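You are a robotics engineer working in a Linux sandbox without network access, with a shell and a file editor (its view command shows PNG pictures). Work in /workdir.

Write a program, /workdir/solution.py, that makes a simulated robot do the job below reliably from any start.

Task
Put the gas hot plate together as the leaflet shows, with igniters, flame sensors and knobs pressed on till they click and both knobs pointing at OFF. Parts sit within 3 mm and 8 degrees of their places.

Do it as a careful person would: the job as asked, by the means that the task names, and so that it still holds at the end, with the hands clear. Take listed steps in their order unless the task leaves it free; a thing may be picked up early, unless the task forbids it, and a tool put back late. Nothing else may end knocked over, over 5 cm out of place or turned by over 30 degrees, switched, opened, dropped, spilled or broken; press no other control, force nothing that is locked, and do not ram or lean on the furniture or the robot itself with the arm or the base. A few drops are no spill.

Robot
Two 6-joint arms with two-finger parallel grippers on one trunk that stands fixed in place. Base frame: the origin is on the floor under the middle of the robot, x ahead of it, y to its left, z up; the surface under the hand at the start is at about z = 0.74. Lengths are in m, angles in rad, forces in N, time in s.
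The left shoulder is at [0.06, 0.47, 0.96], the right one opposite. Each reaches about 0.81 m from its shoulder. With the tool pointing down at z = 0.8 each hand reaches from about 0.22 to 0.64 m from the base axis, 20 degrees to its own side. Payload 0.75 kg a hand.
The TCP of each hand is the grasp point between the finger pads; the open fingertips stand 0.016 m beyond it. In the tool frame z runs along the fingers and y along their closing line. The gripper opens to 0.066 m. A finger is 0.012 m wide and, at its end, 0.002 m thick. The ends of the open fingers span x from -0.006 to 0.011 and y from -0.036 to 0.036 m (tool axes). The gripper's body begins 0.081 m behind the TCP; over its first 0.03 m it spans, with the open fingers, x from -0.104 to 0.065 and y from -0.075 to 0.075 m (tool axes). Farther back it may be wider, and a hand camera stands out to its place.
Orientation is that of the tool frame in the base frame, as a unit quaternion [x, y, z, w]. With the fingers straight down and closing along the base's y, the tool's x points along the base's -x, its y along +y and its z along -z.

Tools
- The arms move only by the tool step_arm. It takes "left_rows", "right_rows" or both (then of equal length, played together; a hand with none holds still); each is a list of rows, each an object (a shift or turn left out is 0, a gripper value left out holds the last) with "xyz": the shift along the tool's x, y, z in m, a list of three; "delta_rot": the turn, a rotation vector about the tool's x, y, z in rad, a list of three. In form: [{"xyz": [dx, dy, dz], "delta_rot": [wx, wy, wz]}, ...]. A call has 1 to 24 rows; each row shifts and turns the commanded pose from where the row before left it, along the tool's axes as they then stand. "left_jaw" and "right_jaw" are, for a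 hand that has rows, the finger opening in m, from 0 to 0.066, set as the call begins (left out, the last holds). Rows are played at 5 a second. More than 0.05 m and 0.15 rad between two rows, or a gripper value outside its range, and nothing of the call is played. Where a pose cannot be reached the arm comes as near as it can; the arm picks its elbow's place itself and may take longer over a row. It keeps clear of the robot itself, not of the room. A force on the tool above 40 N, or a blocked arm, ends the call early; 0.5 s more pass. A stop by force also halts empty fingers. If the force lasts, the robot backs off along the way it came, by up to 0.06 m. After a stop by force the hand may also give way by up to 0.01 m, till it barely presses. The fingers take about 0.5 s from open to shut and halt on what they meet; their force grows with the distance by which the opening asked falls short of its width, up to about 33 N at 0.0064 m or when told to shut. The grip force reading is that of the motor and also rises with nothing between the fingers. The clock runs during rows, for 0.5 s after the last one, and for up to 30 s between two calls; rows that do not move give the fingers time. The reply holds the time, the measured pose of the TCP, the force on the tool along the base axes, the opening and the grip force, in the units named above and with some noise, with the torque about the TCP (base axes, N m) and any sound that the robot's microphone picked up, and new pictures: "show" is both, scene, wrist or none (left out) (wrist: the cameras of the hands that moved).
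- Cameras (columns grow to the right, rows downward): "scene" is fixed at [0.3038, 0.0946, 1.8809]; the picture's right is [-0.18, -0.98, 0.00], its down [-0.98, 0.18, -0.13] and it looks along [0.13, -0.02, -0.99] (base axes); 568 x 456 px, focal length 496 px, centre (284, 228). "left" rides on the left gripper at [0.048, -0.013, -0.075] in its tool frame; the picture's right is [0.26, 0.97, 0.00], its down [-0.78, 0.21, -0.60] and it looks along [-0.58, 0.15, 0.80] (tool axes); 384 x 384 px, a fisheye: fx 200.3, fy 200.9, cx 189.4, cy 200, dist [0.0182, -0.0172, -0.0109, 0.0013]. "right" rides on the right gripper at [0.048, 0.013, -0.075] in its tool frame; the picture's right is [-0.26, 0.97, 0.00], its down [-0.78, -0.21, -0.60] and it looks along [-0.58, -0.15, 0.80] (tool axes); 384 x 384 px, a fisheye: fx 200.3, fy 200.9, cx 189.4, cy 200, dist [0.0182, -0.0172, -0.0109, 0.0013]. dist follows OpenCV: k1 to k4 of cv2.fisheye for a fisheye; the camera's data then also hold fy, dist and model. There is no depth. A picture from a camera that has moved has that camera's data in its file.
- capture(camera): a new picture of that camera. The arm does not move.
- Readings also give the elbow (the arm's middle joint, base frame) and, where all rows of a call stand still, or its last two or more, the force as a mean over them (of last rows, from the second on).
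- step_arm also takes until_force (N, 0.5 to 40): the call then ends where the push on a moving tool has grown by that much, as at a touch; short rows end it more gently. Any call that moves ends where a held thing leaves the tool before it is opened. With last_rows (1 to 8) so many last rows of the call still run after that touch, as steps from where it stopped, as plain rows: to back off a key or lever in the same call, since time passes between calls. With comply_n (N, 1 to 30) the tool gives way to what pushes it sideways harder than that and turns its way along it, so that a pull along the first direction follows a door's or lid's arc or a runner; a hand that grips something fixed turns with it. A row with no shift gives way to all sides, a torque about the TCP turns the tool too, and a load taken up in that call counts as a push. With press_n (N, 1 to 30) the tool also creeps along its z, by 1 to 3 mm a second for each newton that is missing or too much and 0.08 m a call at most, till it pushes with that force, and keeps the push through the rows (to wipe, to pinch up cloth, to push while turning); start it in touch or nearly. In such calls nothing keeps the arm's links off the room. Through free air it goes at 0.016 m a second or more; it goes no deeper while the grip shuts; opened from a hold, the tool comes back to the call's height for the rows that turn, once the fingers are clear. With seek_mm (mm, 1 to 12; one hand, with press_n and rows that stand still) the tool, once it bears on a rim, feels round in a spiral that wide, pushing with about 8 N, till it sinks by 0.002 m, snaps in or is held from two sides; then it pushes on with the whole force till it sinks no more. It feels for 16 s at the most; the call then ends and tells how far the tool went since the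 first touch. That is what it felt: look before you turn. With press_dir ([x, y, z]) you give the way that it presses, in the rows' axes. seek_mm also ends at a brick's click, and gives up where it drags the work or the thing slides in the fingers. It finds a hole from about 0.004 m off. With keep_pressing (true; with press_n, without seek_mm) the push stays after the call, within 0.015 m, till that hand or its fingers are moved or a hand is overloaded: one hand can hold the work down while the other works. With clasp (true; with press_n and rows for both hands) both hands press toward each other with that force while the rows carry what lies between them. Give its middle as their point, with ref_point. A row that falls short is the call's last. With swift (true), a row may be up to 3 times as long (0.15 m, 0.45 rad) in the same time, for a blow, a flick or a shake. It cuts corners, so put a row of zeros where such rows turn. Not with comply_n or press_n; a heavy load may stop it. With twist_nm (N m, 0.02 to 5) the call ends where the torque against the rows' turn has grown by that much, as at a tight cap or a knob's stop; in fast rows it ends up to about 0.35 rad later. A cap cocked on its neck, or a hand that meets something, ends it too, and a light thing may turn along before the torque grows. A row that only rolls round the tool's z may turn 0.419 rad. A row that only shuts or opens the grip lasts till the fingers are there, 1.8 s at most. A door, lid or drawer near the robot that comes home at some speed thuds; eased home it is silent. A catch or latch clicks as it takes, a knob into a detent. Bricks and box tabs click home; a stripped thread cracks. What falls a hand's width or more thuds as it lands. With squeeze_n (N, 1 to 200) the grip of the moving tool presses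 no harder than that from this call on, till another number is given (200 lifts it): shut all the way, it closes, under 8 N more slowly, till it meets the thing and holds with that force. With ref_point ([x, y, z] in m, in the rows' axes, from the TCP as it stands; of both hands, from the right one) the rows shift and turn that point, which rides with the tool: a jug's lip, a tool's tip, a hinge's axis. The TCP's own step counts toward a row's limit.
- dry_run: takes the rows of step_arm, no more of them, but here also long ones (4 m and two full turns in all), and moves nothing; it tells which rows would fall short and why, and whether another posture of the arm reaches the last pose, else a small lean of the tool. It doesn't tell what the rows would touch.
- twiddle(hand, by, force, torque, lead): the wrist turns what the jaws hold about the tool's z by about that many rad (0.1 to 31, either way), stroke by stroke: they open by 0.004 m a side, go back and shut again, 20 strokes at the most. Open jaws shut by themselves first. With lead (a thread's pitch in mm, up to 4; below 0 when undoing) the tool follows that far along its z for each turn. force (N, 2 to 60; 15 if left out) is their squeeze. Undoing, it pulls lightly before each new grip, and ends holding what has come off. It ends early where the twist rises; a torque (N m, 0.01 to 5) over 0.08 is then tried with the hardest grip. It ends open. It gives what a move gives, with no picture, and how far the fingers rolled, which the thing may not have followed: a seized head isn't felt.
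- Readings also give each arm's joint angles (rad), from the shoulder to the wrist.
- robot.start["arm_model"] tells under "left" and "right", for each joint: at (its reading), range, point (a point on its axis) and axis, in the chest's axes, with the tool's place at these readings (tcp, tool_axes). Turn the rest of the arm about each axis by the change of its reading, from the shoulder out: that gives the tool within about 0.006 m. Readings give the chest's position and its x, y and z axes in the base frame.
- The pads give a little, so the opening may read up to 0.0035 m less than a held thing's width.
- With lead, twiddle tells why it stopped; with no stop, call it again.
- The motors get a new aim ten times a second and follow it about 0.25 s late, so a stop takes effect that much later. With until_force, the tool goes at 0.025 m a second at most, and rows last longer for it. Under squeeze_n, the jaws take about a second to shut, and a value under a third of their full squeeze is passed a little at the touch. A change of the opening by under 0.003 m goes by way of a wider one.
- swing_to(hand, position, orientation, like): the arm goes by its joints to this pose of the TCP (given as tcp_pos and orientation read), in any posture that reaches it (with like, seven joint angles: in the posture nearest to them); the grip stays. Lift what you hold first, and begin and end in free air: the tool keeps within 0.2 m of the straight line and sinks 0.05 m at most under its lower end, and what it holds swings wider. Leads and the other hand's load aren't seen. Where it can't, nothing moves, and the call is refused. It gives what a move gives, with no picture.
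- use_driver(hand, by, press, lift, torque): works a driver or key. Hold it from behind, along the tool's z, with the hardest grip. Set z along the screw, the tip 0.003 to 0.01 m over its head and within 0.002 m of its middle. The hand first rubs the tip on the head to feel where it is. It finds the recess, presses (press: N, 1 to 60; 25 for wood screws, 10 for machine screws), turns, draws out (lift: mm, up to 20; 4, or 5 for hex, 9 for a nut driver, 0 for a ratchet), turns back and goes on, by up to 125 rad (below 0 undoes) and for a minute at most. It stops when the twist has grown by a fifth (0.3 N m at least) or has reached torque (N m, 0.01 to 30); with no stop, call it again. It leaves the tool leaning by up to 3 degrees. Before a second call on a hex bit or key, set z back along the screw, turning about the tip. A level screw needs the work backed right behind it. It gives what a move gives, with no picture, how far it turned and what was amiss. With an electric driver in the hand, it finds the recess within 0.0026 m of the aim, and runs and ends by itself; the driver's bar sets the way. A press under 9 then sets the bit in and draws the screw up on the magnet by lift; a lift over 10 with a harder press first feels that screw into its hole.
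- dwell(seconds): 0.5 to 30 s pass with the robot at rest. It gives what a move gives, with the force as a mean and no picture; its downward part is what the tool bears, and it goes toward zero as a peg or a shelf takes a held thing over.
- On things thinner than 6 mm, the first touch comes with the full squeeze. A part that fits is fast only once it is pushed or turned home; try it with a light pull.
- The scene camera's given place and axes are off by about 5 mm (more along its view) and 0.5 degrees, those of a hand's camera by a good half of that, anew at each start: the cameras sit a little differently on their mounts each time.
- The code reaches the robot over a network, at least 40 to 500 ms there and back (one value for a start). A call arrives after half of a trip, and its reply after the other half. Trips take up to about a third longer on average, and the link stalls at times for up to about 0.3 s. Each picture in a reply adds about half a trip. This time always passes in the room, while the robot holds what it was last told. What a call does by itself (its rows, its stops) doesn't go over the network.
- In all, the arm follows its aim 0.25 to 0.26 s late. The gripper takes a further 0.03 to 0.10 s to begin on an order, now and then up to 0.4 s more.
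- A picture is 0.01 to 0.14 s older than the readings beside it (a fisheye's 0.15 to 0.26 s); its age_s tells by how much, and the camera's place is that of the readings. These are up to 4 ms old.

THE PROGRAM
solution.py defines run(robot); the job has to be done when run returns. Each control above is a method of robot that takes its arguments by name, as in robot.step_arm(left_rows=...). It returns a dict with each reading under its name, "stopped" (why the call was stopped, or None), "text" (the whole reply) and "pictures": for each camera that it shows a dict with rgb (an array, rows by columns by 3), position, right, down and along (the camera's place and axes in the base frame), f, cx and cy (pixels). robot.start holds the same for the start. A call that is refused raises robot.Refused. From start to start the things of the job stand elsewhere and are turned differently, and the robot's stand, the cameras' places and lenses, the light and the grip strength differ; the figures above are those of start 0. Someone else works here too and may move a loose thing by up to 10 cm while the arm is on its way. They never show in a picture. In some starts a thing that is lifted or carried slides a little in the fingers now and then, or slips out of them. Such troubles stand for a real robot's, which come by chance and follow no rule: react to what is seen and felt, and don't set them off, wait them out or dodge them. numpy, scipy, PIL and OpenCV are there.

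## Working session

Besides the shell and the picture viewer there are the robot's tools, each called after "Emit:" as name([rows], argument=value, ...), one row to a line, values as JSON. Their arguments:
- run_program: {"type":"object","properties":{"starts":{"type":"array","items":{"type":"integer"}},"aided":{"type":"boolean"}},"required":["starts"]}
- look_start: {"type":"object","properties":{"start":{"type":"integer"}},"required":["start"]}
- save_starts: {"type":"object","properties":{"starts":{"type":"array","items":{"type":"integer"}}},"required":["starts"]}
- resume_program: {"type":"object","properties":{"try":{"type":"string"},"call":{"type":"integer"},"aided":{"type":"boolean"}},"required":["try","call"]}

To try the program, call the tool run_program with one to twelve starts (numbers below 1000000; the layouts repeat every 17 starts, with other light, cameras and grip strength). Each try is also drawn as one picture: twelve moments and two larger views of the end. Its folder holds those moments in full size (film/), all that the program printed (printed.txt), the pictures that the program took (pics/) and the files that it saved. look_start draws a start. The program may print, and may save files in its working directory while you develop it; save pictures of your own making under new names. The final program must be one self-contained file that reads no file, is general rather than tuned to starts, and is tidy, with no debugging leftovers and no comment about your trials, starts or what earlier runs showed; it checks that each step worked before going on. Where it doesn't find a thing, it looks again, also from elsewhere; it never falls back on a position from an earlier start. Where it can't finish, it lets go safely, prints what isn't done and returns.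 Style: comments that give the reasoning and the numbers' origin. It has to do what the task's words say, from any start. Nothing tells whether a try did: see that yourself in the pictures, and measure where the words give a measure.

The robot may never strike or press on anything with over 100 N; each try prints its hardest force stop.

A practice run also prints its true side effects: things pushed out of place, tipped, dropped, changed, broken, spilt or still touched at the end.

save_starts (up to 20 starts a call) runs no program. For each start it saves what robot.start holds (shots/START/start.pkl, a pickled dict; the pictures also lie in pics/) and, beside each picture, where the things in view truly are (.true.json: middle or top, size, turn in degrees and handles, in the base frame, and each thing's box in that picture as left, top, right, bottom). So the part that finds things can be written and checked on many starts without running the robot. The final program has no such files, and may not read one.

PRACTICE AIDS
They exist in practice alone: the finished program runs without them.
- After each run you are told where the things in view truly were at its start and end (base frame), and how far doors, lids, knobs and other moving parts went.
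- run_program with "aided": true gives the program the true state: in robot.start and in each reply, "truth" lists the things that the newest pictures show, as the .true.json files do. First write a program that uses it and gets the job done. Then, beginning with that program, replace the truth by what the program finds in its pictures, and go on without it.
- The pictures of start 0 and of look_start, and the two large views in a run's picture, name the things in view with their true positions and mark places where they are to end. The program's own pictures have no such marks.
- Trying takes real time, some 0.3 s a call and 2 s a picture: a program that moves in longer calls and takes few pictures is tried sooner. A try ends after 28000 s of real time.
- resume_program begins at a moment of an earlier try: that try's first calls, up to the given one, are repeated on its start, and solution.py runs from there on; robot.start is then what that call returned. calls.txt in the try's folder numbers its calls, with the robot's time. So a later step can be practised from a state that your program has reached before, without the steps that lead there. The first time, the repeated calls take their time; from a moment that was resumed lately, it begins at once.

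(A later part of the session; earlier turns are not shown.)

View /workdir/tmp/a.png

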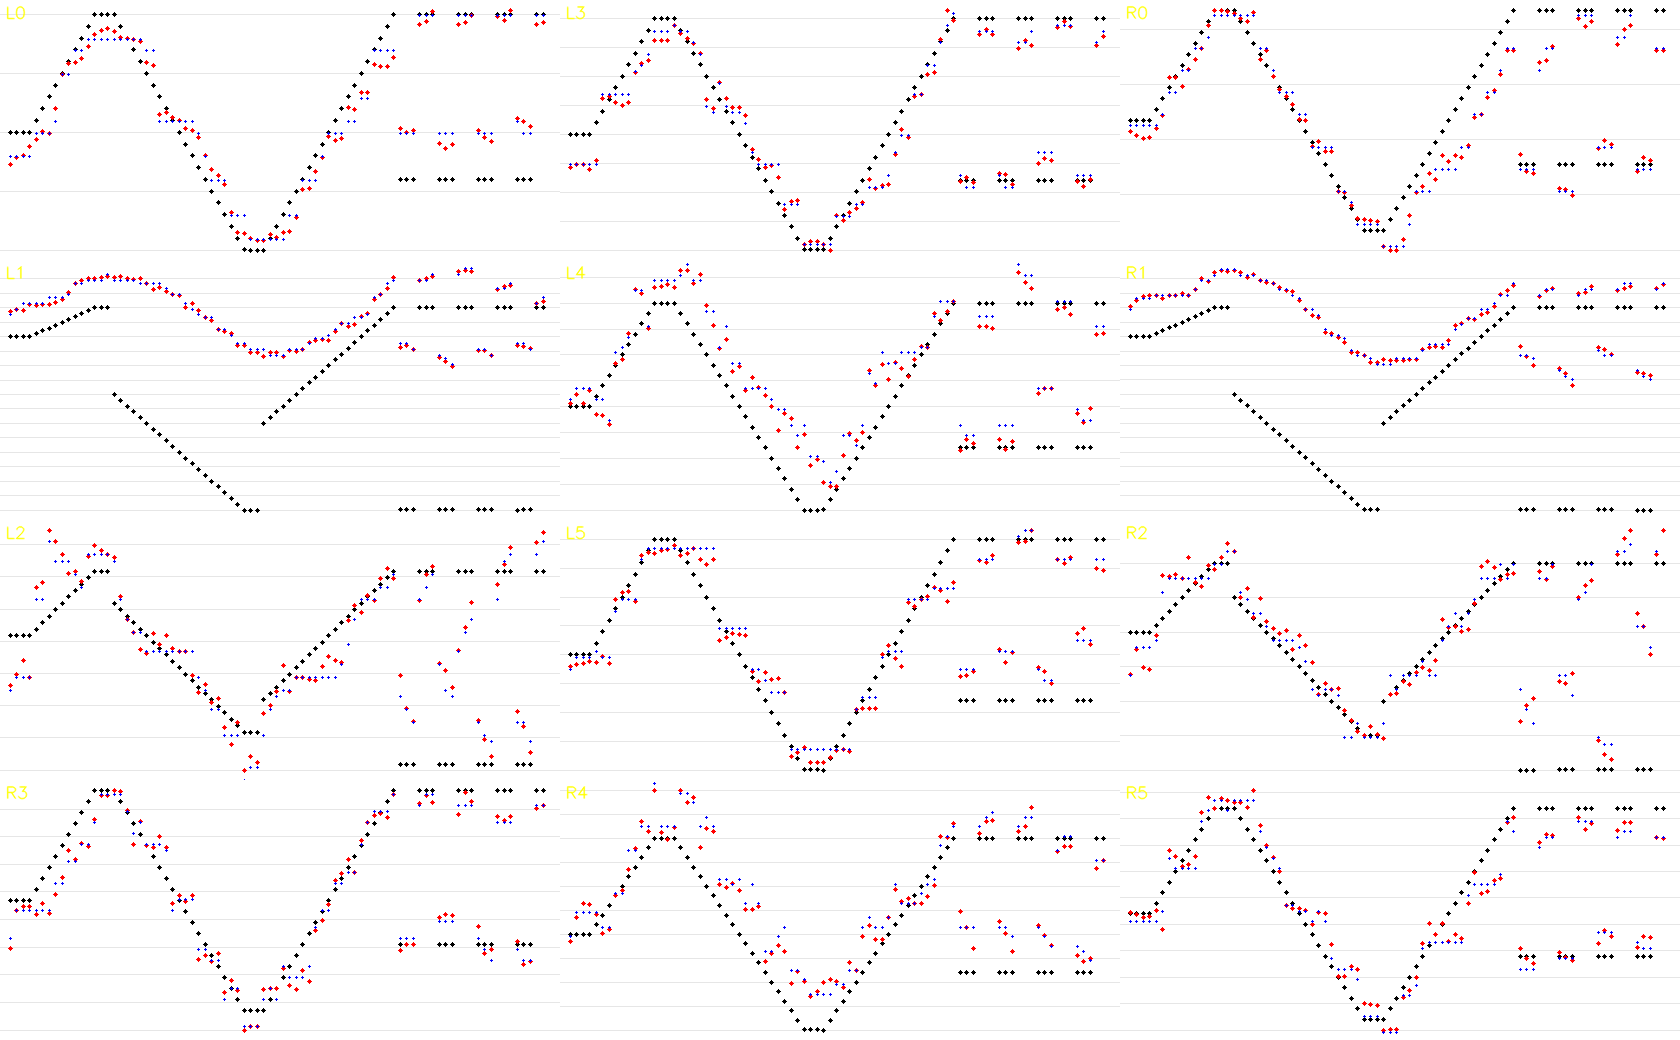

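```bash
cd /workdir; wc -l src/*.py dev/*.py; cat src/a_geom.py src/e_arm.py
```

```text
    99 src/a_geom.py
   141 src/b_solids.py
    61 src/c1_shapes.py
    95 src/c2_parts.py
   188 src/d_fit.py
   216 src/e_arm.py
    87 src/f_rig.py
   167 src/g_find.py
   139 src/h_plan.py
   256 src/i_job.py
    46 dev/ba.py
    30 dev/e1.py
    40 dev/e2.py
    13 dev/e3.py
    23 dev/e4.py
    20 dev/e5.py
    22 dev/e6.py
    57 dev/k2.py
    35 dev/kin.py
    36 dev/lib0.py
    55 dev/lib1.py
    61 dev/load.py
     1 dev/m0.py
    17 dev/mlog.py
    11 dev/mont.py
    23 dev/par.py
    27 dev/plansim.py
    18 dev/plot.py
    78 dev/rec.py
    15 dev/shapes.py
    12 dev/sub.py
    45 dev/tools.py
   186 dev/vis.py
    40 dev/x0.py
    22 dev/x1.py
    44 dev/x2.py
    47 dev/x3.py
    16 dev/x4.py
  2489 total
"""Assembles the two-burner gas hot plate as its leaflet shows."""
import collections
import copy
import functools
import itertools

import cv2
import numpy as np
from scipy import ndimage
from scipy.spatial import ConvexHull, KDTree
from scipy.spatial.transform import Rotation

MM = 1e-3
DEG = np.pi / 180
X, Y, Z = np.eye(3)
EYE = np.eye(4)


# ---------------------------------------------------------------- geometry
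# Poses are 4 x 4 matrices in metres. Shapes are written down in millimetres.

def unit(v):
    return v / np.maximum(np.linalg.norm(v, axis=-1, keepdims=True), 1e-12)


def norm(v):
    return float(np.linalg.norm(v))


def rot(v):
    """Rotation matrix of a rotation vector."""
    return cv2.Rodrigues(np.asarray(v, float))[0]


def rvec(R):
    return Rotation.from_matrix(R[:3, :3]).as_rotvec()


def frame(R=EYE[:3, :3], p=(0, 0, 0)):
    T = np.eye(4)
    T[:3, :3], T[:3, 3] = R, p
    return T


def shift(p):
    return frame(p=p)


def turn(v):
    return frame(rot(v))


def inv(T):
    return frame(T[:3, :3].T, -T[:3, :3].T @ T[:3, 3])


def at(T, points):
    return np.asarray(points) @ T[:3, :3].T + T[:3, 3]


def pos(T):
    return T[:3, 3]


def about(x, centre):
    """The motion that turns by x[3:] about a centre and shifts by x[:3]."""
    R = rot(x[3:])
    return frame(R, centre + x[:3] - R @ centre)


def between(A, B):
    """Shift and turn (base axes) that take pose A to pose B."""
    return np.r_[pos(B) - pos(A), rvec(B[:3, :3] @ A[:3, :3].T)]


def moved(T, x):
    return about(x, pos(T)) @ T


def wrap(a, period=2 * np.pi):
    return (a + period / 2) % period - period / 2


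def yaw_of(T):
    return np.arctan2(T[1, 0], T[0, 0])


def lean_of(T):
    return np.arccos(np.clip(T[2, 2], -1, 1))


def spread(mm, degrees):
    """Covariance of a pose with these standard deviations."""
    return np.diag(np.r_[np.broadcast_to(mm, 3) * MM, np.broadcast_to(degrees, 3) * DEG] ** 2)


def pointing(heading, tilt=0.0):
    """Fingers down, leaning their tips forward by tilt; the camera trails behind them."""
    return rot(Z * heading) @ rot(Y * (np.pi - tilt))


# ---------------------------------------------------------------- arms

class Chain:
    """An arm's kinematics: waist, shoulder, elbow, forearm roll, wrist pitch, tool roll."""

    REAL = [0, 1, 3, 4, 5, 6]    # the robot lists a seventh joint, which doesn't move

    def __init__(self, start, side):
        model = start['arm_model'][side]
        points = np.array(model['point'])[self.REAL] + start['chest position']
        self.shoulder = points[1]
        self.upper, self.fore = norm(points[2] - points[1]), norm(points[4] - points[2])
        self.hand = norm(np.add(model['tcp'], start['chest position']) - points[4])
        # The upper arm is cranked: it leans forward by this much at a reading of zero.
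        self.crank = np.pi - np.arccos(unit(points[1] - points[2]) @ unit(points[4] - points[2]))
        self.crank = model['at'][3] - self.crank
        self.limits = np.array(model['range'])[self.REAL]
        self.signs = np.array([-1, 1, 1, -1, 1, -1]) if side == 'left' else np.ones(6)

    def pose(self, q):
        waist, upper, fore = rot(Z * q[0]), q[1] + self.crank, q[1] + q[2]
        R = waist @ rot(Y * fore) @ rot(Z * q[3]) @ rot(Y * q[4]) @ rot(Z * q[5])
        wrist = [self.upper * np.sin(upper) + self.fore * np.sin(fore), 0,
                 self.upper * np.cos(upper) + self.fore * np.cos(fore)]
        return frame(R, self.shoulder + waist @ wrist + self.hand * R[:, 2])

    def joints(self, pose, near=None):
        """The elbow-up joints nearest to near, else those with the wrist pitched forward.
        A pose too far off gives the stretched arm."""
        wrist = pos(pose) - self.hand * pose[:3, 2] - self.shoulder
        cos = (wrist @ wrist - self.upper ** 2 - self.fore ** 2) / (2 * self.upper * self.fore)
        elbow, waist = np.arccos(np.clip(cos, -1, 1)), np.arctan2(wrist[1], wrist[0])
        upper = (np.arctan2(np.hypot(wrist[0], wrist[1]), wrist[2])
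                 - np.arctan2(self.fore * np.sin(elbow), self.upper + self.fore * np.cos(elbow)))
        W = (rot(Z * waist) @ rot(Y * (upper + elbow))).T @ pose[:3, :3]
        roll, pitch = np.arctan2(W[1, 2], W[0, 2]), np.arccos(np.clip(W[2, 2], -1, 1))
        spin = np.arctan2(W[2, 1], -W[2, 0])
        if near is None:
            near = np.zeros(6)
        elif abs(wrap(roll - near[3])) > np.pi / 2:
            roll, pitch, spin = roll + np.pi, -pitch, spin + np.pi
        return np.array([waist, upper - self.crank, elbow + self.crank,
                         near[3] + wrap(roll - near[3]), pitch, near[5] + wrap(spin - near[5])])

    def loads(self, q):
        """Levers (m) by which the arm's weight bears on each joint."""
        upper, fore = self.upper * np.sin(q[1] + self.crank), self.fore * np.sin(q[1] + q[2])
        hand = self.hand * (np.sin(q[1] + q[2]) * np.cos(q[4]) + np.cos(q[1] + q[2]) * np.sin(q[4]) * np.cos(q[3]))
        return np.array([0, upper + 0.55 * fore + 0.2 * hand, fore + 0.4 * hand, -hand * np.sin(q[3]), hand, 0])


class Arm:
    """Moves one arm along true poses, making up for its errors and its joints' friction."""

    # At rest a joint reads off its aim by LAG[0] + LAG[1] * lever after turning forward, and
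    # by LAG[2] + LAG[3] * lever after turning back (rad; fitted to both arms at many postures).
    LAG = np.array([[-2.5, -3, 0, -2.5, -3.7, -3.5], [0, 21, 0, 100, 45, 0],
                    [1, 11, 11, 2.5, 3.9, 2.5], [0, 94, 0, 60, 35, 0]]) * 1e-3

    STIFFNESS = np.array([43, 265, 227, 10, 37, 10])    # N m per rad, from pushes on the table

    def __init__(self, robot, side, errors):
        self.robot, self.side, self.chain = robot, side, Chain(robot.start, side)
        self.errors = errors           # joint zeros, base, camera mount, sag, the rest: see Rig
        self.note(robot.start)
        self.aim = self.read           # the pose that the rows have commanded so far
        self.adrift = True             # whether that is known only roughly
        self.nominal_mount = inv(self.read) @ View(robot.start['pictures'][side]).read
        self.way = np.zeros(6)         # from 1, a joint last turned forward, to -1, back
        self.learned = np.zeros((2, 6))
        self.clicked = False
        self.seen_at = self.q          # the joints at the last picture
        self.grip = None               # what it holds, and how

    def note(self, reply):
        self.reply = reply
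        self.read = frame(Rotation.from_quat(reply[self.side + '_orientation']).as_matrix(),
                          reply[self.side + '_tcp_pos'])
        coarse = np.array(reply[self.side + '_joint angles'])[Chain.REAL] * self.chain.signs
        self.q = self.chain.joints(self.read, coarse)
        self.jaw = reply[self.side + '_gripper_width']

    def slack(self, q):
        return self.errors[:6] + np.r_[0, self.errors[18:20], 0, 0, 0] * self.chain.loads(q)

    def pose_at(self, q):
        pose = about(self.errors[6:12], self.chain.shoulder) @ self.chain.pose(q + self.slack(q))
        return moved(pose, self.errors[20:])

    def joints_for(self, pose, near=None):
        pose = inv(about(self.errors[6:12], self.chain.shoulder)) @ moved(pose, -self.errors[20:])
        q = self.chain.joints(pose, near)
        return q - self.slack(q)

    @property
    def pose(self):
        return self.pose_at(self.q)

    @property
    def mount(self):
        return moved(self.nominal_mount, self.errors[12:18])

    def lag(self, q):
        forward, back = self.LAG[::2] + self.LAG[1::2] * self.chain.loads(q) + self.learned
        return ((1 + self.way) * forward + (1 - self.way) * back) / 2

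    def rows_to(self, aim):
        """Rows that take the commanded pose there, within a row's 0.05 m and 0.15 rad."""
        begin, change = self.aim, between(self.aim, aim)
        count = int(max(norm(change[:3]) / 0.048, norm(change[3:]) / 0.145)) + 1
        rows = []
        for k in range(1, count + 1):
            last, self.aim = self.aim, moved(begin, change * k / count)
            step = inv(last) @ self.aim
            rows.append({'xyz': pos(step).tolist(), 'delta_rot': rvec(step).tolist()})
        return rows

    def play(self, rows, jaw=None, picture=False, **options):
        """Plays rows and tells whether all of them ran."""
        if jaw is not None:
            options[self.side + '_jaw'] = float(np.clip(jaw, 0, JAW_OPEN))
        for first in range(0, len(rows), 24):
            show = 'wrist' if picture and first + 24 >= len(rows) else 'none'
            options[self.side + '_rows'] = rows[first:first + 24]
            self.note(self.robot.step_arm(show=show, **options))
            self.clicked |= any(sound in self.reply.get('heard', '') for sound in ('snap', 'click'))
            if self.reply['stopped'] or 'out of reach' in self.reply['text']:
                # The rows no longer tell where the command stands; it is near the reading.
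                self.aim, self.adrift = self.read, True
                return False
        return True

    def swing(self, q):
        """Goes to these joints in free air. Unlike rows, this sets the command outright."""
        aim = self.chain.pose(q - self.lag(q))
        like = np.insert(q * self.chain.signs, 2, 0).tolist()
        try:
            self.note(self.robot.swing_to(hand=self.side, position=pos(aim).tolist(), like=like,
                                          orientation=Rotation.from_matrix(aim[:3, :3]).as_quat().tolist()))
        except self.robot.Refused:
            return
        self.adrift = bool(self.reply['stopped'])
        self.aim = self.read if self.adrift else aim

    def follow(self, path, rest=0, **options):
        """Goes through joint positions, one for each row, and rests for some rows."""
        rows, last = [], self.q
        for q in path:
            # A joint's friction turns round within about 4 mrad.
            self.way = np.clip(self.way + (q - last) / 0.002, -1, 1)
            rows += self.rows_to(self.chain.pose(q - self.lag(q)))
            last = q
        done = self.play(rows + [STILL] * rest, **options)
        if done and rest:
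            miss = np.clip(self.q - last, -0.015, 0.015)
            self.learned += miss * (0.45 + 0.25 * np.outer([1, -1], self.way))
        return done

    def line(self, poses, step=0.03, begin=None):
        """Joint positions along straight lines through poses."""
        path = [self.q if begin is None else begin]
        for pose in poses:
            here = self.pose_at(path[-1])
            change = between(here, pose)
            count = int(max(norm(change[:3]) / step, norm(change[3:]) / (4 * step))) + 1
            for k in range(1, count + 1):
                path.append(self.joints_for(moved(here, change * k / count), path[-1]))
        return path[1:]

    def travel(self, goal, level, jaw=None, **options):
        """Up, across by the joints and down to the goal; hand and load pass above the level."""
        dots = np.vstack([solid.corners for solid in fingers(JAW_OPEN) + BODY])
        if self.grip:
            dots = np.vstack([dots, at(self.grip.pose, self.grip.part.kind.dots)])

        def raised(pose):
            return shift(Z * max(0, level - at(pose, dots)[:, 2].min())) @ pose

        path = self.line([raised(self.pose)], 0.04)
        if self.adrift:
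            self.follow(path)
            self.swing(path[-1])
            path = [self.q]
        first, last = path[-1], self.joints_for(raised(goal))
        count = int(np.abs((last - first) * [1, 1, 1, 0.7, 0.7, 0.7]).max() / 0.08) + 1
        for q in np.linspace(first, last, count + 1)[1:-1]:
            path.append(self.joints_for(raised(self.pose_at(q)), q))
        return self.follow(path + [last] + self.line([goal], 0.02, last), jaw=jaw, **options)

    def ease(self, goal, picture=False):
        """A short, slow move. Friction can leave it a millimetre short, so it tries again."""
        for _ in range(3):
            if not self.follow(self.line([goal], 0.008), rest=2):
                return False
            if norm(pos(goal) - pos(self.pose)) < 0.7 * MM:
                break
        return not picture or self.play([STILL], picture=True)

    def press(self, goal, force):
        """Sinks to the goal, aims so far beyond it that the soft joints push with the force,
        and takes the push back, so that the hand stays put when it lets go."""
        path = self.line([goal], 0.003)
        here = self.chain.pose(path[-1])
        levers = [(pos(here) - pos(self.chain.pose(path[-1] + 1e-6 * joint)))[2] / 1e-6 for joint in np.eye(6)]
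        forces = [*np.arange(2, force, 2), force, force, force]
        self.follow(path + [path[-1] + newtons * np.array(levers) / self.STIFFNESS for newtons in forces])
        self.way = -self.way
        return self.follow([self.q] * 3, picture=True)

    def heading_to(self, point):
        return np.arctan2(*(point - self.chain.shoulder)[1::-1])


STILL = {'xyz': [0, 0, 0]}
```

```bash
cd /workdir; cat src/i_job.py
```

```text
# ---------------------------------------------------------------- the job

class Mishap(Exception):
    """A step didn't work; it can be tried again."""


def insist(worked, trouble):
    if not worked:
        raise Mishap(trouble)


def turned_like(kind, pose, like):
    """Of the poses that look the same as this one, the nearest to another."""
    own = inv(pose) @ like
    angle = np.arctan2(own[1, 0] - own[0, 1], own[0, 0] + own[1, 1])
    return pose @ turn(Z * (angle if kind.round else angle - wrap(angle, 2 * np.pi / len(kind.turns))))


class Grip:
    """A part in the fingers. Its pose in the tool's frame is checked in every picture."""

    # The pads centre the part and square it to themselves; it can only slide and swing between them.
    FIRM, SLID = spread((0.8, 0.5, 0.8), (2.5, 2.5, 1.5)), spread((4, 0.7, 4), (3, 9, 3))

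    def __init__(self, part, move, guess):
        self.part, self.move, self.guess, self.pose = part, move, guess, guess
        self.cov, self.views = self.FIRM, []

    def fit(self, views, guess, cov):
        return Fit(views, self.part.kind.shape, guess, cov, [(fingers(views[-1].jaw), EYE)], PAD)

    def watch(self, view):
        """Tells whether the part is still there."""
        view = copy.copy(view)
        view.pose, view.clear = view.hand.mount, view.lens
        same = self.fit([view], self.pose, self.FIRM).settle((3, 2, 1.5))
        slid = self.fit([view], self.pose, self.SLID).search().settle()
        if slid.quality > same.quality + 0.1 and slid.merit > same.merit + 3:
            self.guess, self.pose, self.cov, self.views = self.pose, slid.pose, self.SLID, []
        self.views.append(view)
        fit = self.fit(self.views[-3:], self.guess, self.cov)
        fit.pose = self.pose
        self.pose = fit.settle((3, 2, 1.5)).pose
        return max(same.quality, slid.quality) > 0.3


class Job:
    # Hand poses for the survey: x, y in the board's frame, roll and tilt. The rolls and the
    # spread of reach let the filter tell the joints' errors apart.
    SURVEY = ((0.02, 0.11, 0, 8), (-0.09, 0.02, 25, 5), (-0.11, 0.19, -25, 0),
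              (-0.10, 0.38, -20, 0), (0.09, 0.39, -10, 0), (0.06, 0.25, 30, 6))

    def __init__(self, robot):
        self.robot, self.rig = robot, Rig(robot)
        self.bench, self.arm = Bench(self.rig), None

    # ---- moving about

    @staticmethod
    def parking(arm):
        side = np.sign(arm.chain.shoulder[1])
        return frame(pointing(side * 0.35), arm.chain.shoulder * [1, 1, 0] + [0.21, side * 0.08, 1.03])

    def use(self, arm):
        """One arm works at a time; the other waits beside the table."""
        if self.arm not in (None, arm):
            self.arm.travel(self.parking(self.arm), 0.93)
        self.arm = arm
        return arm

    def level(self):
        """A height that clears everything on the table."""
        held = self.arm.grip and self.arm.grip.part
        return 0.015 + max([CASE_Z + 0.018] + [at(part.pose, part.kind.dots)[:, 2].max()
                                               for part in self.bench.parts if part is not held])

    def shoot(self, point, roll=0.0, tilt=0.0):
        """Takes a picture from a point, or from as near to it as the arm reaches in comfort."""
        arm = self.arm
        out = (point - arm.chain.shoulder) * [1, 1, 0]
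        point = point - out * (1 - np.clip(norm(out), 0.25, 0.555 + 0.19 * np.sin(tilt)) / norm(out))
        pose = frame(pointing(arm.heading_to(point) + roll, tilt), point)
        insist(arm.travel(pose, point[2] - 0.02, JAW_OPEN, rest=2, picture=True), 'the way to a view was blocked')
        return arm.reply

    # ---- looking

    def look(self):
        """Learns from the newest picture where the hand, its load and the case are."""
        arm, rig = self.arm, self.rig
        view = rig.view(arm)
        rig.mask_fingers(view)
        if arm.grip:
            insist(self.holds() and arm.grip.watch(view), 'the part left the fingers')
            arm.grip.part.pose = arm.pose @ arm.grip.pose
        parts = [(part.kind.shape, part.pose) for part in self.bench.parts]
        view.has_case = rig.observe(view, CASE, lambda: rig.case, parts) is not None
        rig.observe(view, MAT, lambda: rig.board, [(CASE[:2], rig.case)] + parts)
        view.board = rig.board
        return view

    def holds(self):
        # The pads give by up to 3.5 mm.
        return -4 * MM < self.arm.jaw - self.arm.grip.move.hold.width < 2.5 * MM

    def locate(self):
        """Finds board and case in the scene camera's picture."""
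        rig, view = self.rig, View(self.robot.capture(camera='scene')['pictures']['scene'])
        rig.state[rig.BOARD] = find_rectangle(view, BOARD_Z, BOARD_HALF, GREEN, np.array([0.5, 0]), 0.25)
        rig.state[rig.CASE] = find_rectangle(view, CASE_Z, CASE_HALF, LIGHT, pos(rig.board)[:2], 0.18)
        for thing in (rig.CASE, rig.BOARD):
            rig.forget(thing, [0.008, 0.008, 0.03])
        rig.observe(view, CASE, lambda: rig.case)
        rig.observe(view, MAT, lambda: rig.board, [(CASE, rig.case)])

    def survey(self):
        """Each hand pictures its half of the board. That calibrates it and shows the parts."""
        rig, views = self.rig, []
        for arm in sorted(rig.arms.values(), key=lambda arm: arm is not self.arm):
            self.use(arm)
            side = np.sign(arm.chain.shoulder[1])
            replies = [self.shoot(at(rig.board, [x, side * y, 0.178]), side * roll * DEG, tilt * DEG)
                       for x, y, roll, tilt in self.SURVEY]
            # In the mean of the pictures, only the fingers stay sharp.
            view = rig.view(arm)
            view.rgb = np.mean([reply['pictures'][arm.side]['rgb'] for reply in replies], 0)
            rig.observe(view, fingers(view.jaw)[:2], lambda: arm.pose)
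            for reply in replies:
                arm.note(reply)
                views.append(self.look())
        for view in views:
            view.pose = rig.board @ inv(view.board) @ view.pose
        self.bench.find(views)

    # ---- taking and placing

    def pick(self, part, seat):
        """Looks at the part from above, then from close by, and pinches it."""
        kind, bench, views = part.kind, self.bench, []
        for _ in range(4):
            move = Planner(bench, part).route(seat)
            insist(move.arm, 'no hold reaches it')
            arm, before = self.use(move.arm), part.pose
            hover = shift(way_out(move.tool) * 0.045) @ move.tool
            insist(arm.travel(hover, self.level(), move.hold.jaw, rest=2, picture=True), 'the way was blocked')
            views.append(self.look())
            fit = bench.spot(kind, views, part.middle, part)
            if fit.quality < 0.45:
                bench.parts.remove(part)
                raise Mishap('it is not where it was')
            part.pose = turned_like(kind, fit.pose, before)
            change = between(before, part.pose)
            if norm(change[:3]) < 8 * MM and norm(change[3:]) < 8 * DEG:
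                break
        else:
            raise Mishap('its pose stays unclear')
        hold = inv(before) @ move.tool
        insist(arm.ease(shift(way_out(move.tool) * 0.016) @ part.pose @ hold, True), 'the hand was stopped')
        views.append(self.look())
        cov = spread((2, 2, 1), (0.5, 0.5, 3)) if lean_of(part.pose) < 3 * DEG else spread(2, 4)
        fit = Fit(views[-2:], kind.shape, part.pose, cov, bench.near(part.middle, kind.radius + 0.03, part), part.middle)
        insist(fit.search().settle().quality > 0.4, 'it has moved')
        part.pose = fit.pose
        insist(arm.ease(part.pose @ hold), 'the hand was stopped')
        miss = between(EYE, shift(-PAD) @ inv(arm.pose) @ part.pose @ hold @ shift(PAD)) * [1, 0, 1, 0, 1, 0]
        arm.play([STILL] * 3, 0)
        arm.grip = Grip(part, move, about(miss, PAD) @ inv(move.hold.pose))
        insist(self.holds(), 'the fingers missed it')
        insist(arm.follow(arm.line([shift(Z * 0.025) @ arm.pose], 0.006), rest=2, picture=True), 'it slipped')
        self.look()

    def put(self, seat):
        """Lines the held part up over its place by sight, lowers it and lets go."""
        arm, grip = self.arm, self.arm.grip
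        part, kind, spot = grip.part, grip.part.kind, grip.move.spot

        def place():
            return self.rig.case @ seat if spot is None else spot

        def goal(rise):
            return shift(Z * rise) @ place() @ chosen @ inv(grip.pose)

        def miss():
            return pos(arm.pose @ grip.pose) - pos(place())

        tool = Planner(self.bench, part).reach(arm, inv(grip.pose), grip.move.hold.jaw, place())[1]
        insist(tool is not None, 'it sits badly in the fingers')
        chosen = inv(place()) @ tool @ grip.pose
        rises = kind.rises if spot is None else [5 * MM]
        insist(arm.travel(goal(rises[0] + 0.02), self.level(), rest=2, picture=True), 'the way was blocked')
        self.look()
        for rise in rises:
            for _ in range(3):
                insist(arm.ease(goal(rise + 0.003), True), 'the hand was stopped')
                self.look()
                if norm(miss()[:2]) < 0.8 * MM:
                    break
        arm.clicked = False
        insist(arm.press(goal(0), 2), 'the hand was stopped')
        self.look()
        insist(miss()[2] < 4 * MM, 'it caught on a rim')
        if kind.click and spot is None:
            insist(arm.press(goal(0), kind.click), 'the hand was stopped')
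            self.look()
            insist(arm.clicked, 'it did not click')
        self.release()
        self.inspect(part)
        if spot is None:
            part.seat = seat

    def release(self):
        arm = self.arm
        jaw, arm.grip = arm.grip.move.hold.jaw, None
        arm.play([STILL] * 3, jaw)
        arm.follow(arm.line([shift(way_out(arm.pose) * 0.035) @ arm.pose], 0.007), rest=2, picture=True)

    def inspect(self, part):
        view = self.look()
        fit = Fit([view], part.kind.shape, part.pose, spread((2, 2, 1.5), 3),
                  self.bench.near(part.middle, part.kind.radius + 0.03, part), part.middle)
        part.pose = fit.search().settle().pose
        return fit

    def mount(self, kind, seat):
        for _ in range(4):
            try:
                if not (self.arm and self.arm.grip):
                    loose = [part for part in self.bench.parts if part.kind is kind and part.seat is None]
                    if not loose:
                        self.survey()
                        continue
                    self.pick(max(loose, key=lambda part: at(inv(self.rig.case), part.middle)[1] * seat[1, 3]), seat)
                part = self.arm.grip.part
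                self.put(seat)
                if part.seat is not None:
                    return
            except Mishap as trouble:
                print(f'{kind.name}: {trouble}')
                arm = self.arm
                if arm.grip and not self.holds():
                    self.bench.parts.remove(arm.grip.part)
                    arm.grip = None
                arm.follow(arm.line([shift(Z * 0.03) @ arm.pose], 0.01))
        raise Mishap(f'the {kind.name} is not on')

    def work(self):
        for arm in self.rig.arms.values():
            arm.swing(arm.joints_for(self.parking(arm)))
        self.locate()
        self.survey()
        for kind in LEAFLET_ORDER:
            for seat in kind.seats:
                self.mount(kind, seat)
        self.use(None)
```

```bash
cd /workdir; cat src/c1_shapes.py src/c2_parts.py src/b_solids.py
```

```text
# ---------------------------------------------------------------- shapes
# All sizes were measured in close pictures of the hand cameras, to about 0.3 mm.

TABLE_Z, BOARD_Z, CASE_Z = 0.740, 0.752, 0.812
BOARD_HALF, CASE_HALF = np.array([0.165, 0.425]), np.array([0.095, 0.180])
TABLE_FRONT, TABLE_LEFT = -0.200, 0.440     # in the board's frame
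PEGS = np.array([(0, 395), (0, -395), (-115, 22), (-115, -22)])     # on the mat

# The case's frame: the middle of its top, x away from the knobs, y toward the large burner.
BURNERS = np.array([(12, 95), (12, -95)])
PINS = np.array([(33.5, 0), (30.5, 0)])     # ahead of and behind each burner's middle
SPINDLES = np.array([(-71, 30), (-71, -30)])


def case_shape():
    # The top's edge is rounded, so its outline lies a little inside the full size.
    shape = [block((-94.2, -179.2, -3), (94.2, 179.2, -0.6), LIGHT, lines=TOP_EDGES),
             block((-93.7, -178.7, -54), (93.7, 178.7, -3), UNSEEN)]
    for burner, pin, spindle, bore in zip(BURNERS, PINS, SPINDLES, (12.2, 9.3)):
        neck = [(0, 6), (17, 6), (17, 18), (bore + 2, 18), (bore, 16), (bore, 6), (0, 6)]
        shape += [Lathe([(0, 0), (39.9, 0), (39.9, 4), (38.5, 5.5), (0, 5.5)], DARK, burner),
                  Lathe(neck, ANY, burner, rims=(1,), walls=(1,), creases=(4,)),
                  rod(3.4, 5.5, 6.8, BRASS, burner, walls=(), rims=(2,)),
                  rod(1.25, 5.5, 14, BRASS, burner + pin),
                  rod(5.8, 0, 1.5, DARK, spindle),
                  rod(2.6, 1.5, 11.7, BRASS, spindle)]
    return shape


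CASE = case_shape()
MAT = [block((-162, -422, -0.1), (162, 422, 0), GREEN, lines=TOP_EDGES, always=True)]

# One finger in the tool's frame, y from half the opening: its wedge and the knuckle behind.
FINGER = np.array([(8.9, 0, 15.2), (-0.9, 0, 15.2), (8.9, 1.85, 15.2), (-0.9, 1.85, 15.2),
                   (18, 4.5, -30), (18, 21.5, -30), (-17.1, 4.5, -30), (-17.1, 21.5, -30)])
FINGER_EDGES = {(0, 1), (0, 2), (0, 4), (0, 5), (1, 6), (2, 3), (2, 5)}
KNUCKLE = np.array([(x, y, z) for y in (5, 27) for x, z in
                    ((18, -30), (21, -42), (29, -49), (31, -56), (23, -75), (-14, -75), (-28, -60), (-17, -30))])


# The gripper's body is a cross within the task's figures: the rail, a stalk and the camera.
BODY = [block((-40, -75, -140), (40, 75, -81), UNSEEN), block((-104, -26, -125), (-40, 26, -81), UNSEEN),
        block((32, -32, -111), (65, 32, -63), UNSEEN)]


@functools.lru_cache(64)
def fingers(jaw):
    """The two wedges, then the two knuckles."""
    return [Hull((corners + [0, jaw / MM / 2, 0]) * [1, side, 1], tone, lines=FINGER_EDGES)
            for corners, tone in ((FINGER, DARK), (KNUCKLE, UNSEEN)) for side in (1, -1)]


# What the hand must miss besides the parts: in the case's, the board's and the base frame.
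# The leaflet stands somewhere behind the case and leans back; its solid covers all such places.
CASE_BULK = [block((-95, -180, -60), (95, 180, 0), UNSEEN)]
BOARD_BULK = [block((-165, -425, -50), (165, 425, 0), UNSEEN),
              Hull([(x, y, z) for y in (-300, 300) for x, z in ((220, -12), (285, 260), (400, 260), (400, -12))], UNSEEN)]
ROOM_BULK = [block((-500, -1500, 0), (1500, 1500, 740), UNSEEN), block((-100, -610, 0), (180, 610, 835), UNSEEN),
             block((-20, 390, 0), (140, 550, 1000), UNSEEN), block((-20, -550, 0), (140, -390, 1000), UNSEEN)]


# ---------------------------------------------------------------- parts
# A part's frame: the middle of its foot, z up, x along a knob's pointer.

PAD = np.array([4, 0, 11]) * MM    # the middle of the patch with which the fingertips touch
JAW_OPEN = 0.066
TILTS = (-40, -30, -20, -10, 0, 10, 20, 25, 30, 35, 40, 45, 50)


class Hold:
    """A way to pinch a part: the tool's pose in the part's frame and the width between the pads."""

    def __init__(self, point, width, tilt, heading=0, roll=0):
        axes = rot(Z * heading * DEG) @ rot(X * roll * DEG) @ pointing(0.0, tilt * DEG)
        self.pose, self.width = frame(axes, np.array(point) * MM) @ shift(-PAD), width * MM
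        self.jaw = min(self.width + 16 * MM, JAW_OPEN)
        # The camera sees best, and a press twists the part least, at a slight forward tilt.
        self.cost = ((tilt - 15) / 30) ** 2


class Kind:
    """A sort of part. It looks the same after each of its turns about its axis."""

    def __init__(self, name, shape, tone, radii, leans, seats, rises, holds, turns=24, click=0):
        self.name, self.shape, self.tone, self.holds = name, shape, tone, holds
        self.radii = radii         # of circles that lie on it and beside it, seen from above
        self.leans = np.array(leans) * DEG     # how it can lie: on a side, or over the board's edge
        self.seats = [shift(np.array(seat) * MM) for seat in seats]     # in the case's frame
        self.rises = np.array(rises) * MM      # heights over its seat at which it meets guides
        self.click = click         # the push in N that snaps it on
        self.turns = [turn(Z * angle) for angle in evenly(turns)]
        self.round = turns == 24
        self.yaws = [0] if self.round else evenly(12)[:12 // turns]     # that look different
        self.dots = np.vstack([solid.dots() for solid in shape])
        self.radius, self.height = np.hypot(*self.dots[:, :2].T).max(), self.dots[:, 2].max()
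        self.middle = Z * self.height / 2


def at_height(places, z):
    return [(x, y, z) for x, y in places]


def pin_holds(z):
    """The second lot is for one on its side: the tips reach just 3.4 mm past its axis."""
    steep = np.array([-70, -60, -50, -45, -40, 45, 50, 55, 60, 70, 90])
    backs = np.sign(steep) * (4.2 * np.abs(np.sin(steep * DEG)) + 4.9 * np.cos(steep * DEG) - 3.4)
    return ([Hold((0, 0, z), 9.6, tilt) for tilt in TILTS]
            + [Hold((-back, 0, z), 9.6, tilt) for back, tilt in zip(backs, steep)])


def head(name, burner, radius, stem):
    top = [(0, 10), (radius, 10), (radius, 24), (12.1, 24), (10.6, 22.5), (10.6, 17), (0, 17)]
    shape = [Lathe(top, BRASS, rims=(1, 2), walls=(1,), creases=(3,)), rod(stem, 0, 10, ANY, rims=(1,))]
    return Kind(name, shape, BRASS, (radius - 8, radius + 7), (0, 40), [(*burner, 8)], [10],
                [Hold((0, 0, 19), 2 * radius, tilt) for tilt in TILTS])


def cap(name, burner, radius):
    top = [(0, 6), (radius, 6), (radius, 13.5), (radius - 1.5, 15), (0, 15)]
    shape = [Lathe(top, DARK), rod(10, 0, 6, DARK, rims=(1,))]
    return Kind(name, shape, DARK, (radius - 8, radius + 6), (0, 30), [(*burner, 26)], [6],
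                [Hold((0, 0, 12.5), 2 * radius, tilt) for tilt in TILTS])


IGNITER = Kind('igniter', [rod(4.8, 0, 20.5, ANY), rod(1.2, 20.5, 28, UNSEEN, rims=(), walls=())],
               LIGHT, (2, 9), (0, 90), at_height(BURNERS - PINS, 6.5), [8], pin_holds(14), click=10)
SENSOR = Kind('flame sensor', [rod(4.6, 0, 15.5, COPPER), rod(2.3, 15.5, 27, ANY)],
              COPPER, (2, 9), (0, 90), at_height(BURNERS + PINS, 6.5), [8], pin_holds(12), click=10)

# The ring is pinched by its wall, which flares by 15 degrees.
DISH = [(42, 0), (60.3, 0), (64, 14), (62.5, 14), (59, 1.5), (44, 1.5), (44, 3.7), (42, 3.7), (42, 0), (60.3, 0)]
RING = Kind('drip ring', [Lathe(DISH, ANY, rims=(2, 7, 8), walls=(), creases=(2,))],
            ANY, (53, 35, 71), (0, 8), at_height(BURNERS, 0), [35, 6],
            [Hold((0, side * 62.2, 10), 1.5, tilt, roll=-side * 15) for side in (1, -1) for tilt in TILTS])

HEADS = head('large head', BURNERS[0], 27, 12), head('small head', BURNERS[1], 21, 9)
CAPS = cap('large cap', BURNERS[0], 28), cap('small cap', BURNERS[1], 22)

# The grate is pinched by the inner end of an arm, the place nearest to its weight.
HOOP = [(68.7, 0), (74, 0), (74, 6.5), (68.7, 6.5), (68.7, 0), (74, 0)]
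GRATE = Kind('grate', [Lathe(HOOP, DARK, walls=())]
             + [block(low, high, DARK, yaw) for yaw in evenly(4) + np.pi / 4
                for low, high in (((68.8, -2.4, 6.5), (74, 2.4, 42.4)), ((31, -2.3, 42.4), (74, 2.3, 54)))],
             DARK, (71, 63, 79), (0, 8), at_height(BURNERS, 0), [14],
             [Hold((27, 27, 49), 4.6, tilt, heading) for heading in (45, 225) for tilt in TILTS], turns=4)

# The knob is pinched by the sides or the ends of its bar. OFF lies along the case's x.
KNOB = Kind('knob', [rod(18, 0, 5.2, DARK), block((-15.6, -4.5, 5.2), (15.6, 4.5, 23), DARK),
                     block((3, -2, 23), (15.4, 2, 23.3), LIGHT, lines=TOP_EDGES, always=True)],
            DARK, (12, 24), (0, 33), at_height(SPINDLES, 2), [10],
            [Hold((0, 0, 14), width, tilt, heading) for tilt in TILTS
             for heading, width in ((0, 9), (180, 9), (90, 31), (270, 31))], turns=1, click=12)

LEAFLET_ORDER = (IGNITER, SENSOR, RING, *HEADS, *CAPS, GRATE, KNOB)


# ---------------------------------------------------------------- solids
# A shape is a list of solids. Each solid tells its outline as seen from an eye and
# which points it hides. Its tone says how it differs from what lies behind it.

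ANY, DARK, LIGHT, GREEN, BRASS, COPPER, UNSEEN = range(7)
TONES = np.array([[0, 0, 0], [-.33, -.33, -.33], [.33, .33, .33], [-1, 1, 0],
                  [.5, .3, -.8], [1, -1, 0]], np.float32)
DOT_GAP = 5 * MM    # half a fingertip's width


def evenly(count):
    return np.linspace(0, 2 * np.pi, count, endpoint=False)


def strung(a, b):
    return np.linspace(a, b, 2 + int(norm(b - a) / DOT_GAP))


class Lathe:
    """A turned solid. The profile (r, z) runs from the bottom outward, up and inward.

    Its circles count where they are outline (rims) or always (creases); walls are the
    segments whose sides count.
    """

    def __init__(self, profile, tone, xy=(0, 0), rims=None, walls=None, creases=()):
        self.profile = np.array(profile, float) * MM
        self.centre = np.array([*xy, 0.]) * MM
        self.tone, self.creases = tone, creases
        along = unit(np.diff(self.profile, axis=0))
        self.normals = np.c_[along[:, 1], -along[:, 0]]
        self.rims = range(1, len(profile) - 1) if rims is None else rims
        self.walls = np.flatnonzero(self.normals[:, 0] > 0.1) if walls is None else walls

    def outline(self, eye, gap):
        """Yields points, their tangents, outward normals and tone, some gap apart."""
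        eye = eye - self.centre
        for i in sorted({*self.rims, *self.creases}):
            r, z = self.profile[i]
            before, after = self.normals[i - 1], self.normals[i]
            angles = evenly(int(np.clip(2 * np.pi * r / gap, 12, 160)))
            out = np.c_[np.cos(angles), np.sin(angles), 0 * angles]
            sight = np.c_[out @ eye - r, eye[2] - z + 0 * angles]
            rim = ((sight @ before > 0) != (sight @ after > 0)) & (i in self.rims)
            keep = rim | (i in self.creases)
            out, (nr, nz) = out[keep], unit(before + after)
            yield (self.centre + r * out + z * Z, out @ [[0, 1, 0], [-1, 0, 0], [0, 0, 0]],
                   nr * out + nz * Z, np.where(rim[keep], self.tone, ANY))
        aside = max(np.hypot(eye[0], eye[1]), 1e-9)
        for i in self.walls:
            (r0, z0), (r1, z1) = self.profile[i:i + 2]
            nr, nz = self.normals[i]
            cos = (r0 - nz * (eye[2] - z0) / nr) / aside
            count = max(1, round(np.hypot(r1 - r0, z1 - z0) * aside / norm(eye) / gap))
            ones, t = np.ones((count, 1)), (np.arange(count)[:, None] + 0.5) / count
            for side in (-1, 1):
                angle = np.arctan2(eye[1], eye[0]) + side * np.arccos(np.clip(cos, -1, 1))
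                out = np.array([np.cos(angle), np.sin(angle), 0])
                line = (r1 - r0) * out + (z1 - z0) * Z
                if abs(cos) < 1:
                    yield (self.centre + r0 * out + z0 * Z + t * line, ones * unit(line),
                           ones * (nr * out + nz * Z), np.full(count, self.tone))

    def dots(self):
        """Points on the surface, for keeping clear of it."""
        circles = np.vstack([strung(a, b) for a, b in zip(self.profile, self.profile[1:])])
        return self.centre + np.array([(r * np.cos(angle), r * np.sin(angle), z) for r, z in circles
                                       for angle in evenly(6 + int(2 * np.pi * r / DOT_GAP))])

    def hides(self, points, eye):
        """Cuts each line of sight with the cone of each segment."""
        start, sight = (points - self.centre)[:, None], (eye - points)[:, None]
        (r0, z0), (dr, dz) = self.profile[:-1].T, np.diff(self.profile, axis=0).T
        rise = np.where(np.abs(sight[..., 2]) < 1e-7, 1e-7, sight[..., 2])
        t0, t1 = (z0 - start[..., 2]) / rise, np.where(dz == 0, 1e-6, dz) / rise
        x0, x1 = start[..., :2] + t0[..., None] * sight[..., :2], t1[..., None] * sight[..., :2]
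        a = (x1 * x1).sum(-1) - dr * dr + 1e-18
        b = (x0 * x1).sum(-1) - r0 * dr
        root = b * b - a * ((x0 * x0).sum(-1) - r0 * r0)
        hit = np.zeros(root.shape, bool)
        for side in (-1, 1):
            u = (-b + side * np.sqrt(np.maximum(root, 0))) / a
            t = t0 + u * t1
            hit |= (root >= 0) & (u >= 0) & (u <= 1) & (t > 0) & (t < 1)
        return hit.any(1)


class Hull:
    """A convex solid. Where lines (pairs of corners) are given, only these edges count."""

    def __init__(self, corners, tone, lines=None, always=False):
        self.corners = np.array(corners, float) * MM
        self.centre, self.tone, self.always = self.corners.mean(0), tone, always
        hull = ConvexHull(self.corners)
        self.planes, self.edges, self.pairs = hull.equations, [], []
        for f, (face, beside) in enumerate(zip(hull.simplices, hull.neighbors)):
            for corner, g in zip(face, beside):
                pair = tuple(sorted(face[face != corner]))
                bent = self.planes[f, :3] @ self.planes[g, :3] < 0.99999
                if f < g and bent:
                    self.pairs.append(list(pair))
                    if tone != UNSEEN and (lines is None or pair in lines):
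                        self.edges.append((pair, self.planes[[f, g]]))
        self.edges.sort(key=lambda edge: edge[0])

    def outline(self, eye, gap):
        for pair, planes in self.edges:
            a, b = self.corners[list(pair)]
            facing = planes[:, :3] @ eye + planes[:, 3] > 0
            if self.always or facing[0] != facing[1]:
                count = int(np.clip(norm(b - a) / gap, 1, 100))
                ones, t = np.ones((count, 1)), (np.arange(count)[:, None] + 0.5) / count
                out = planes[:, :3].sum(0) * ([1, 1, 0.01] if self.always else 1)
                yield a + t * (b - a), ones * unit(b - a), ones * unit(out), np.full(count, self.tone)

    def dots(self):
        return np.vstack([strung(*self.corners[pair]) for pair in self.pairs])

    def distance(self, points):
        """How near the nearest point comes, at the least; below zero inside."""
        return (self.planes[:, :3] @ points.T + self.planes[:, 3:]).max(0).min(initial=1.0)

    def hides(self, points, eye):
        height = points @ self.planes[:, :3].T + self.planes[:, 3]
        climb = (eye - points) @ self.planes[:, :3].T + 1e-15
        t = -height / climb
        return np.where(climb < 0, t, 0).max(1).clip(0) < np.where(climb > 0, t, 1).min(1).clip(None, 1)


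def block(low, high, tone, yaw=0.0, **options):
    corners = np.array(list(itertools.product(*zip(low, high))))
    return Hull(corners @ rot(Z * yaw).T, tone, **options)


def rod(radius, bottom, top, tone, xy=(0, 0), **options):
    return Lathe([(0, bottom), (radius, bottom), (radius, top), (0, top)], tone, xy, **options)


TOP_EDGES = {(1, 3), (1, 5), (3, 7), (5, 7)}   # of a block
```

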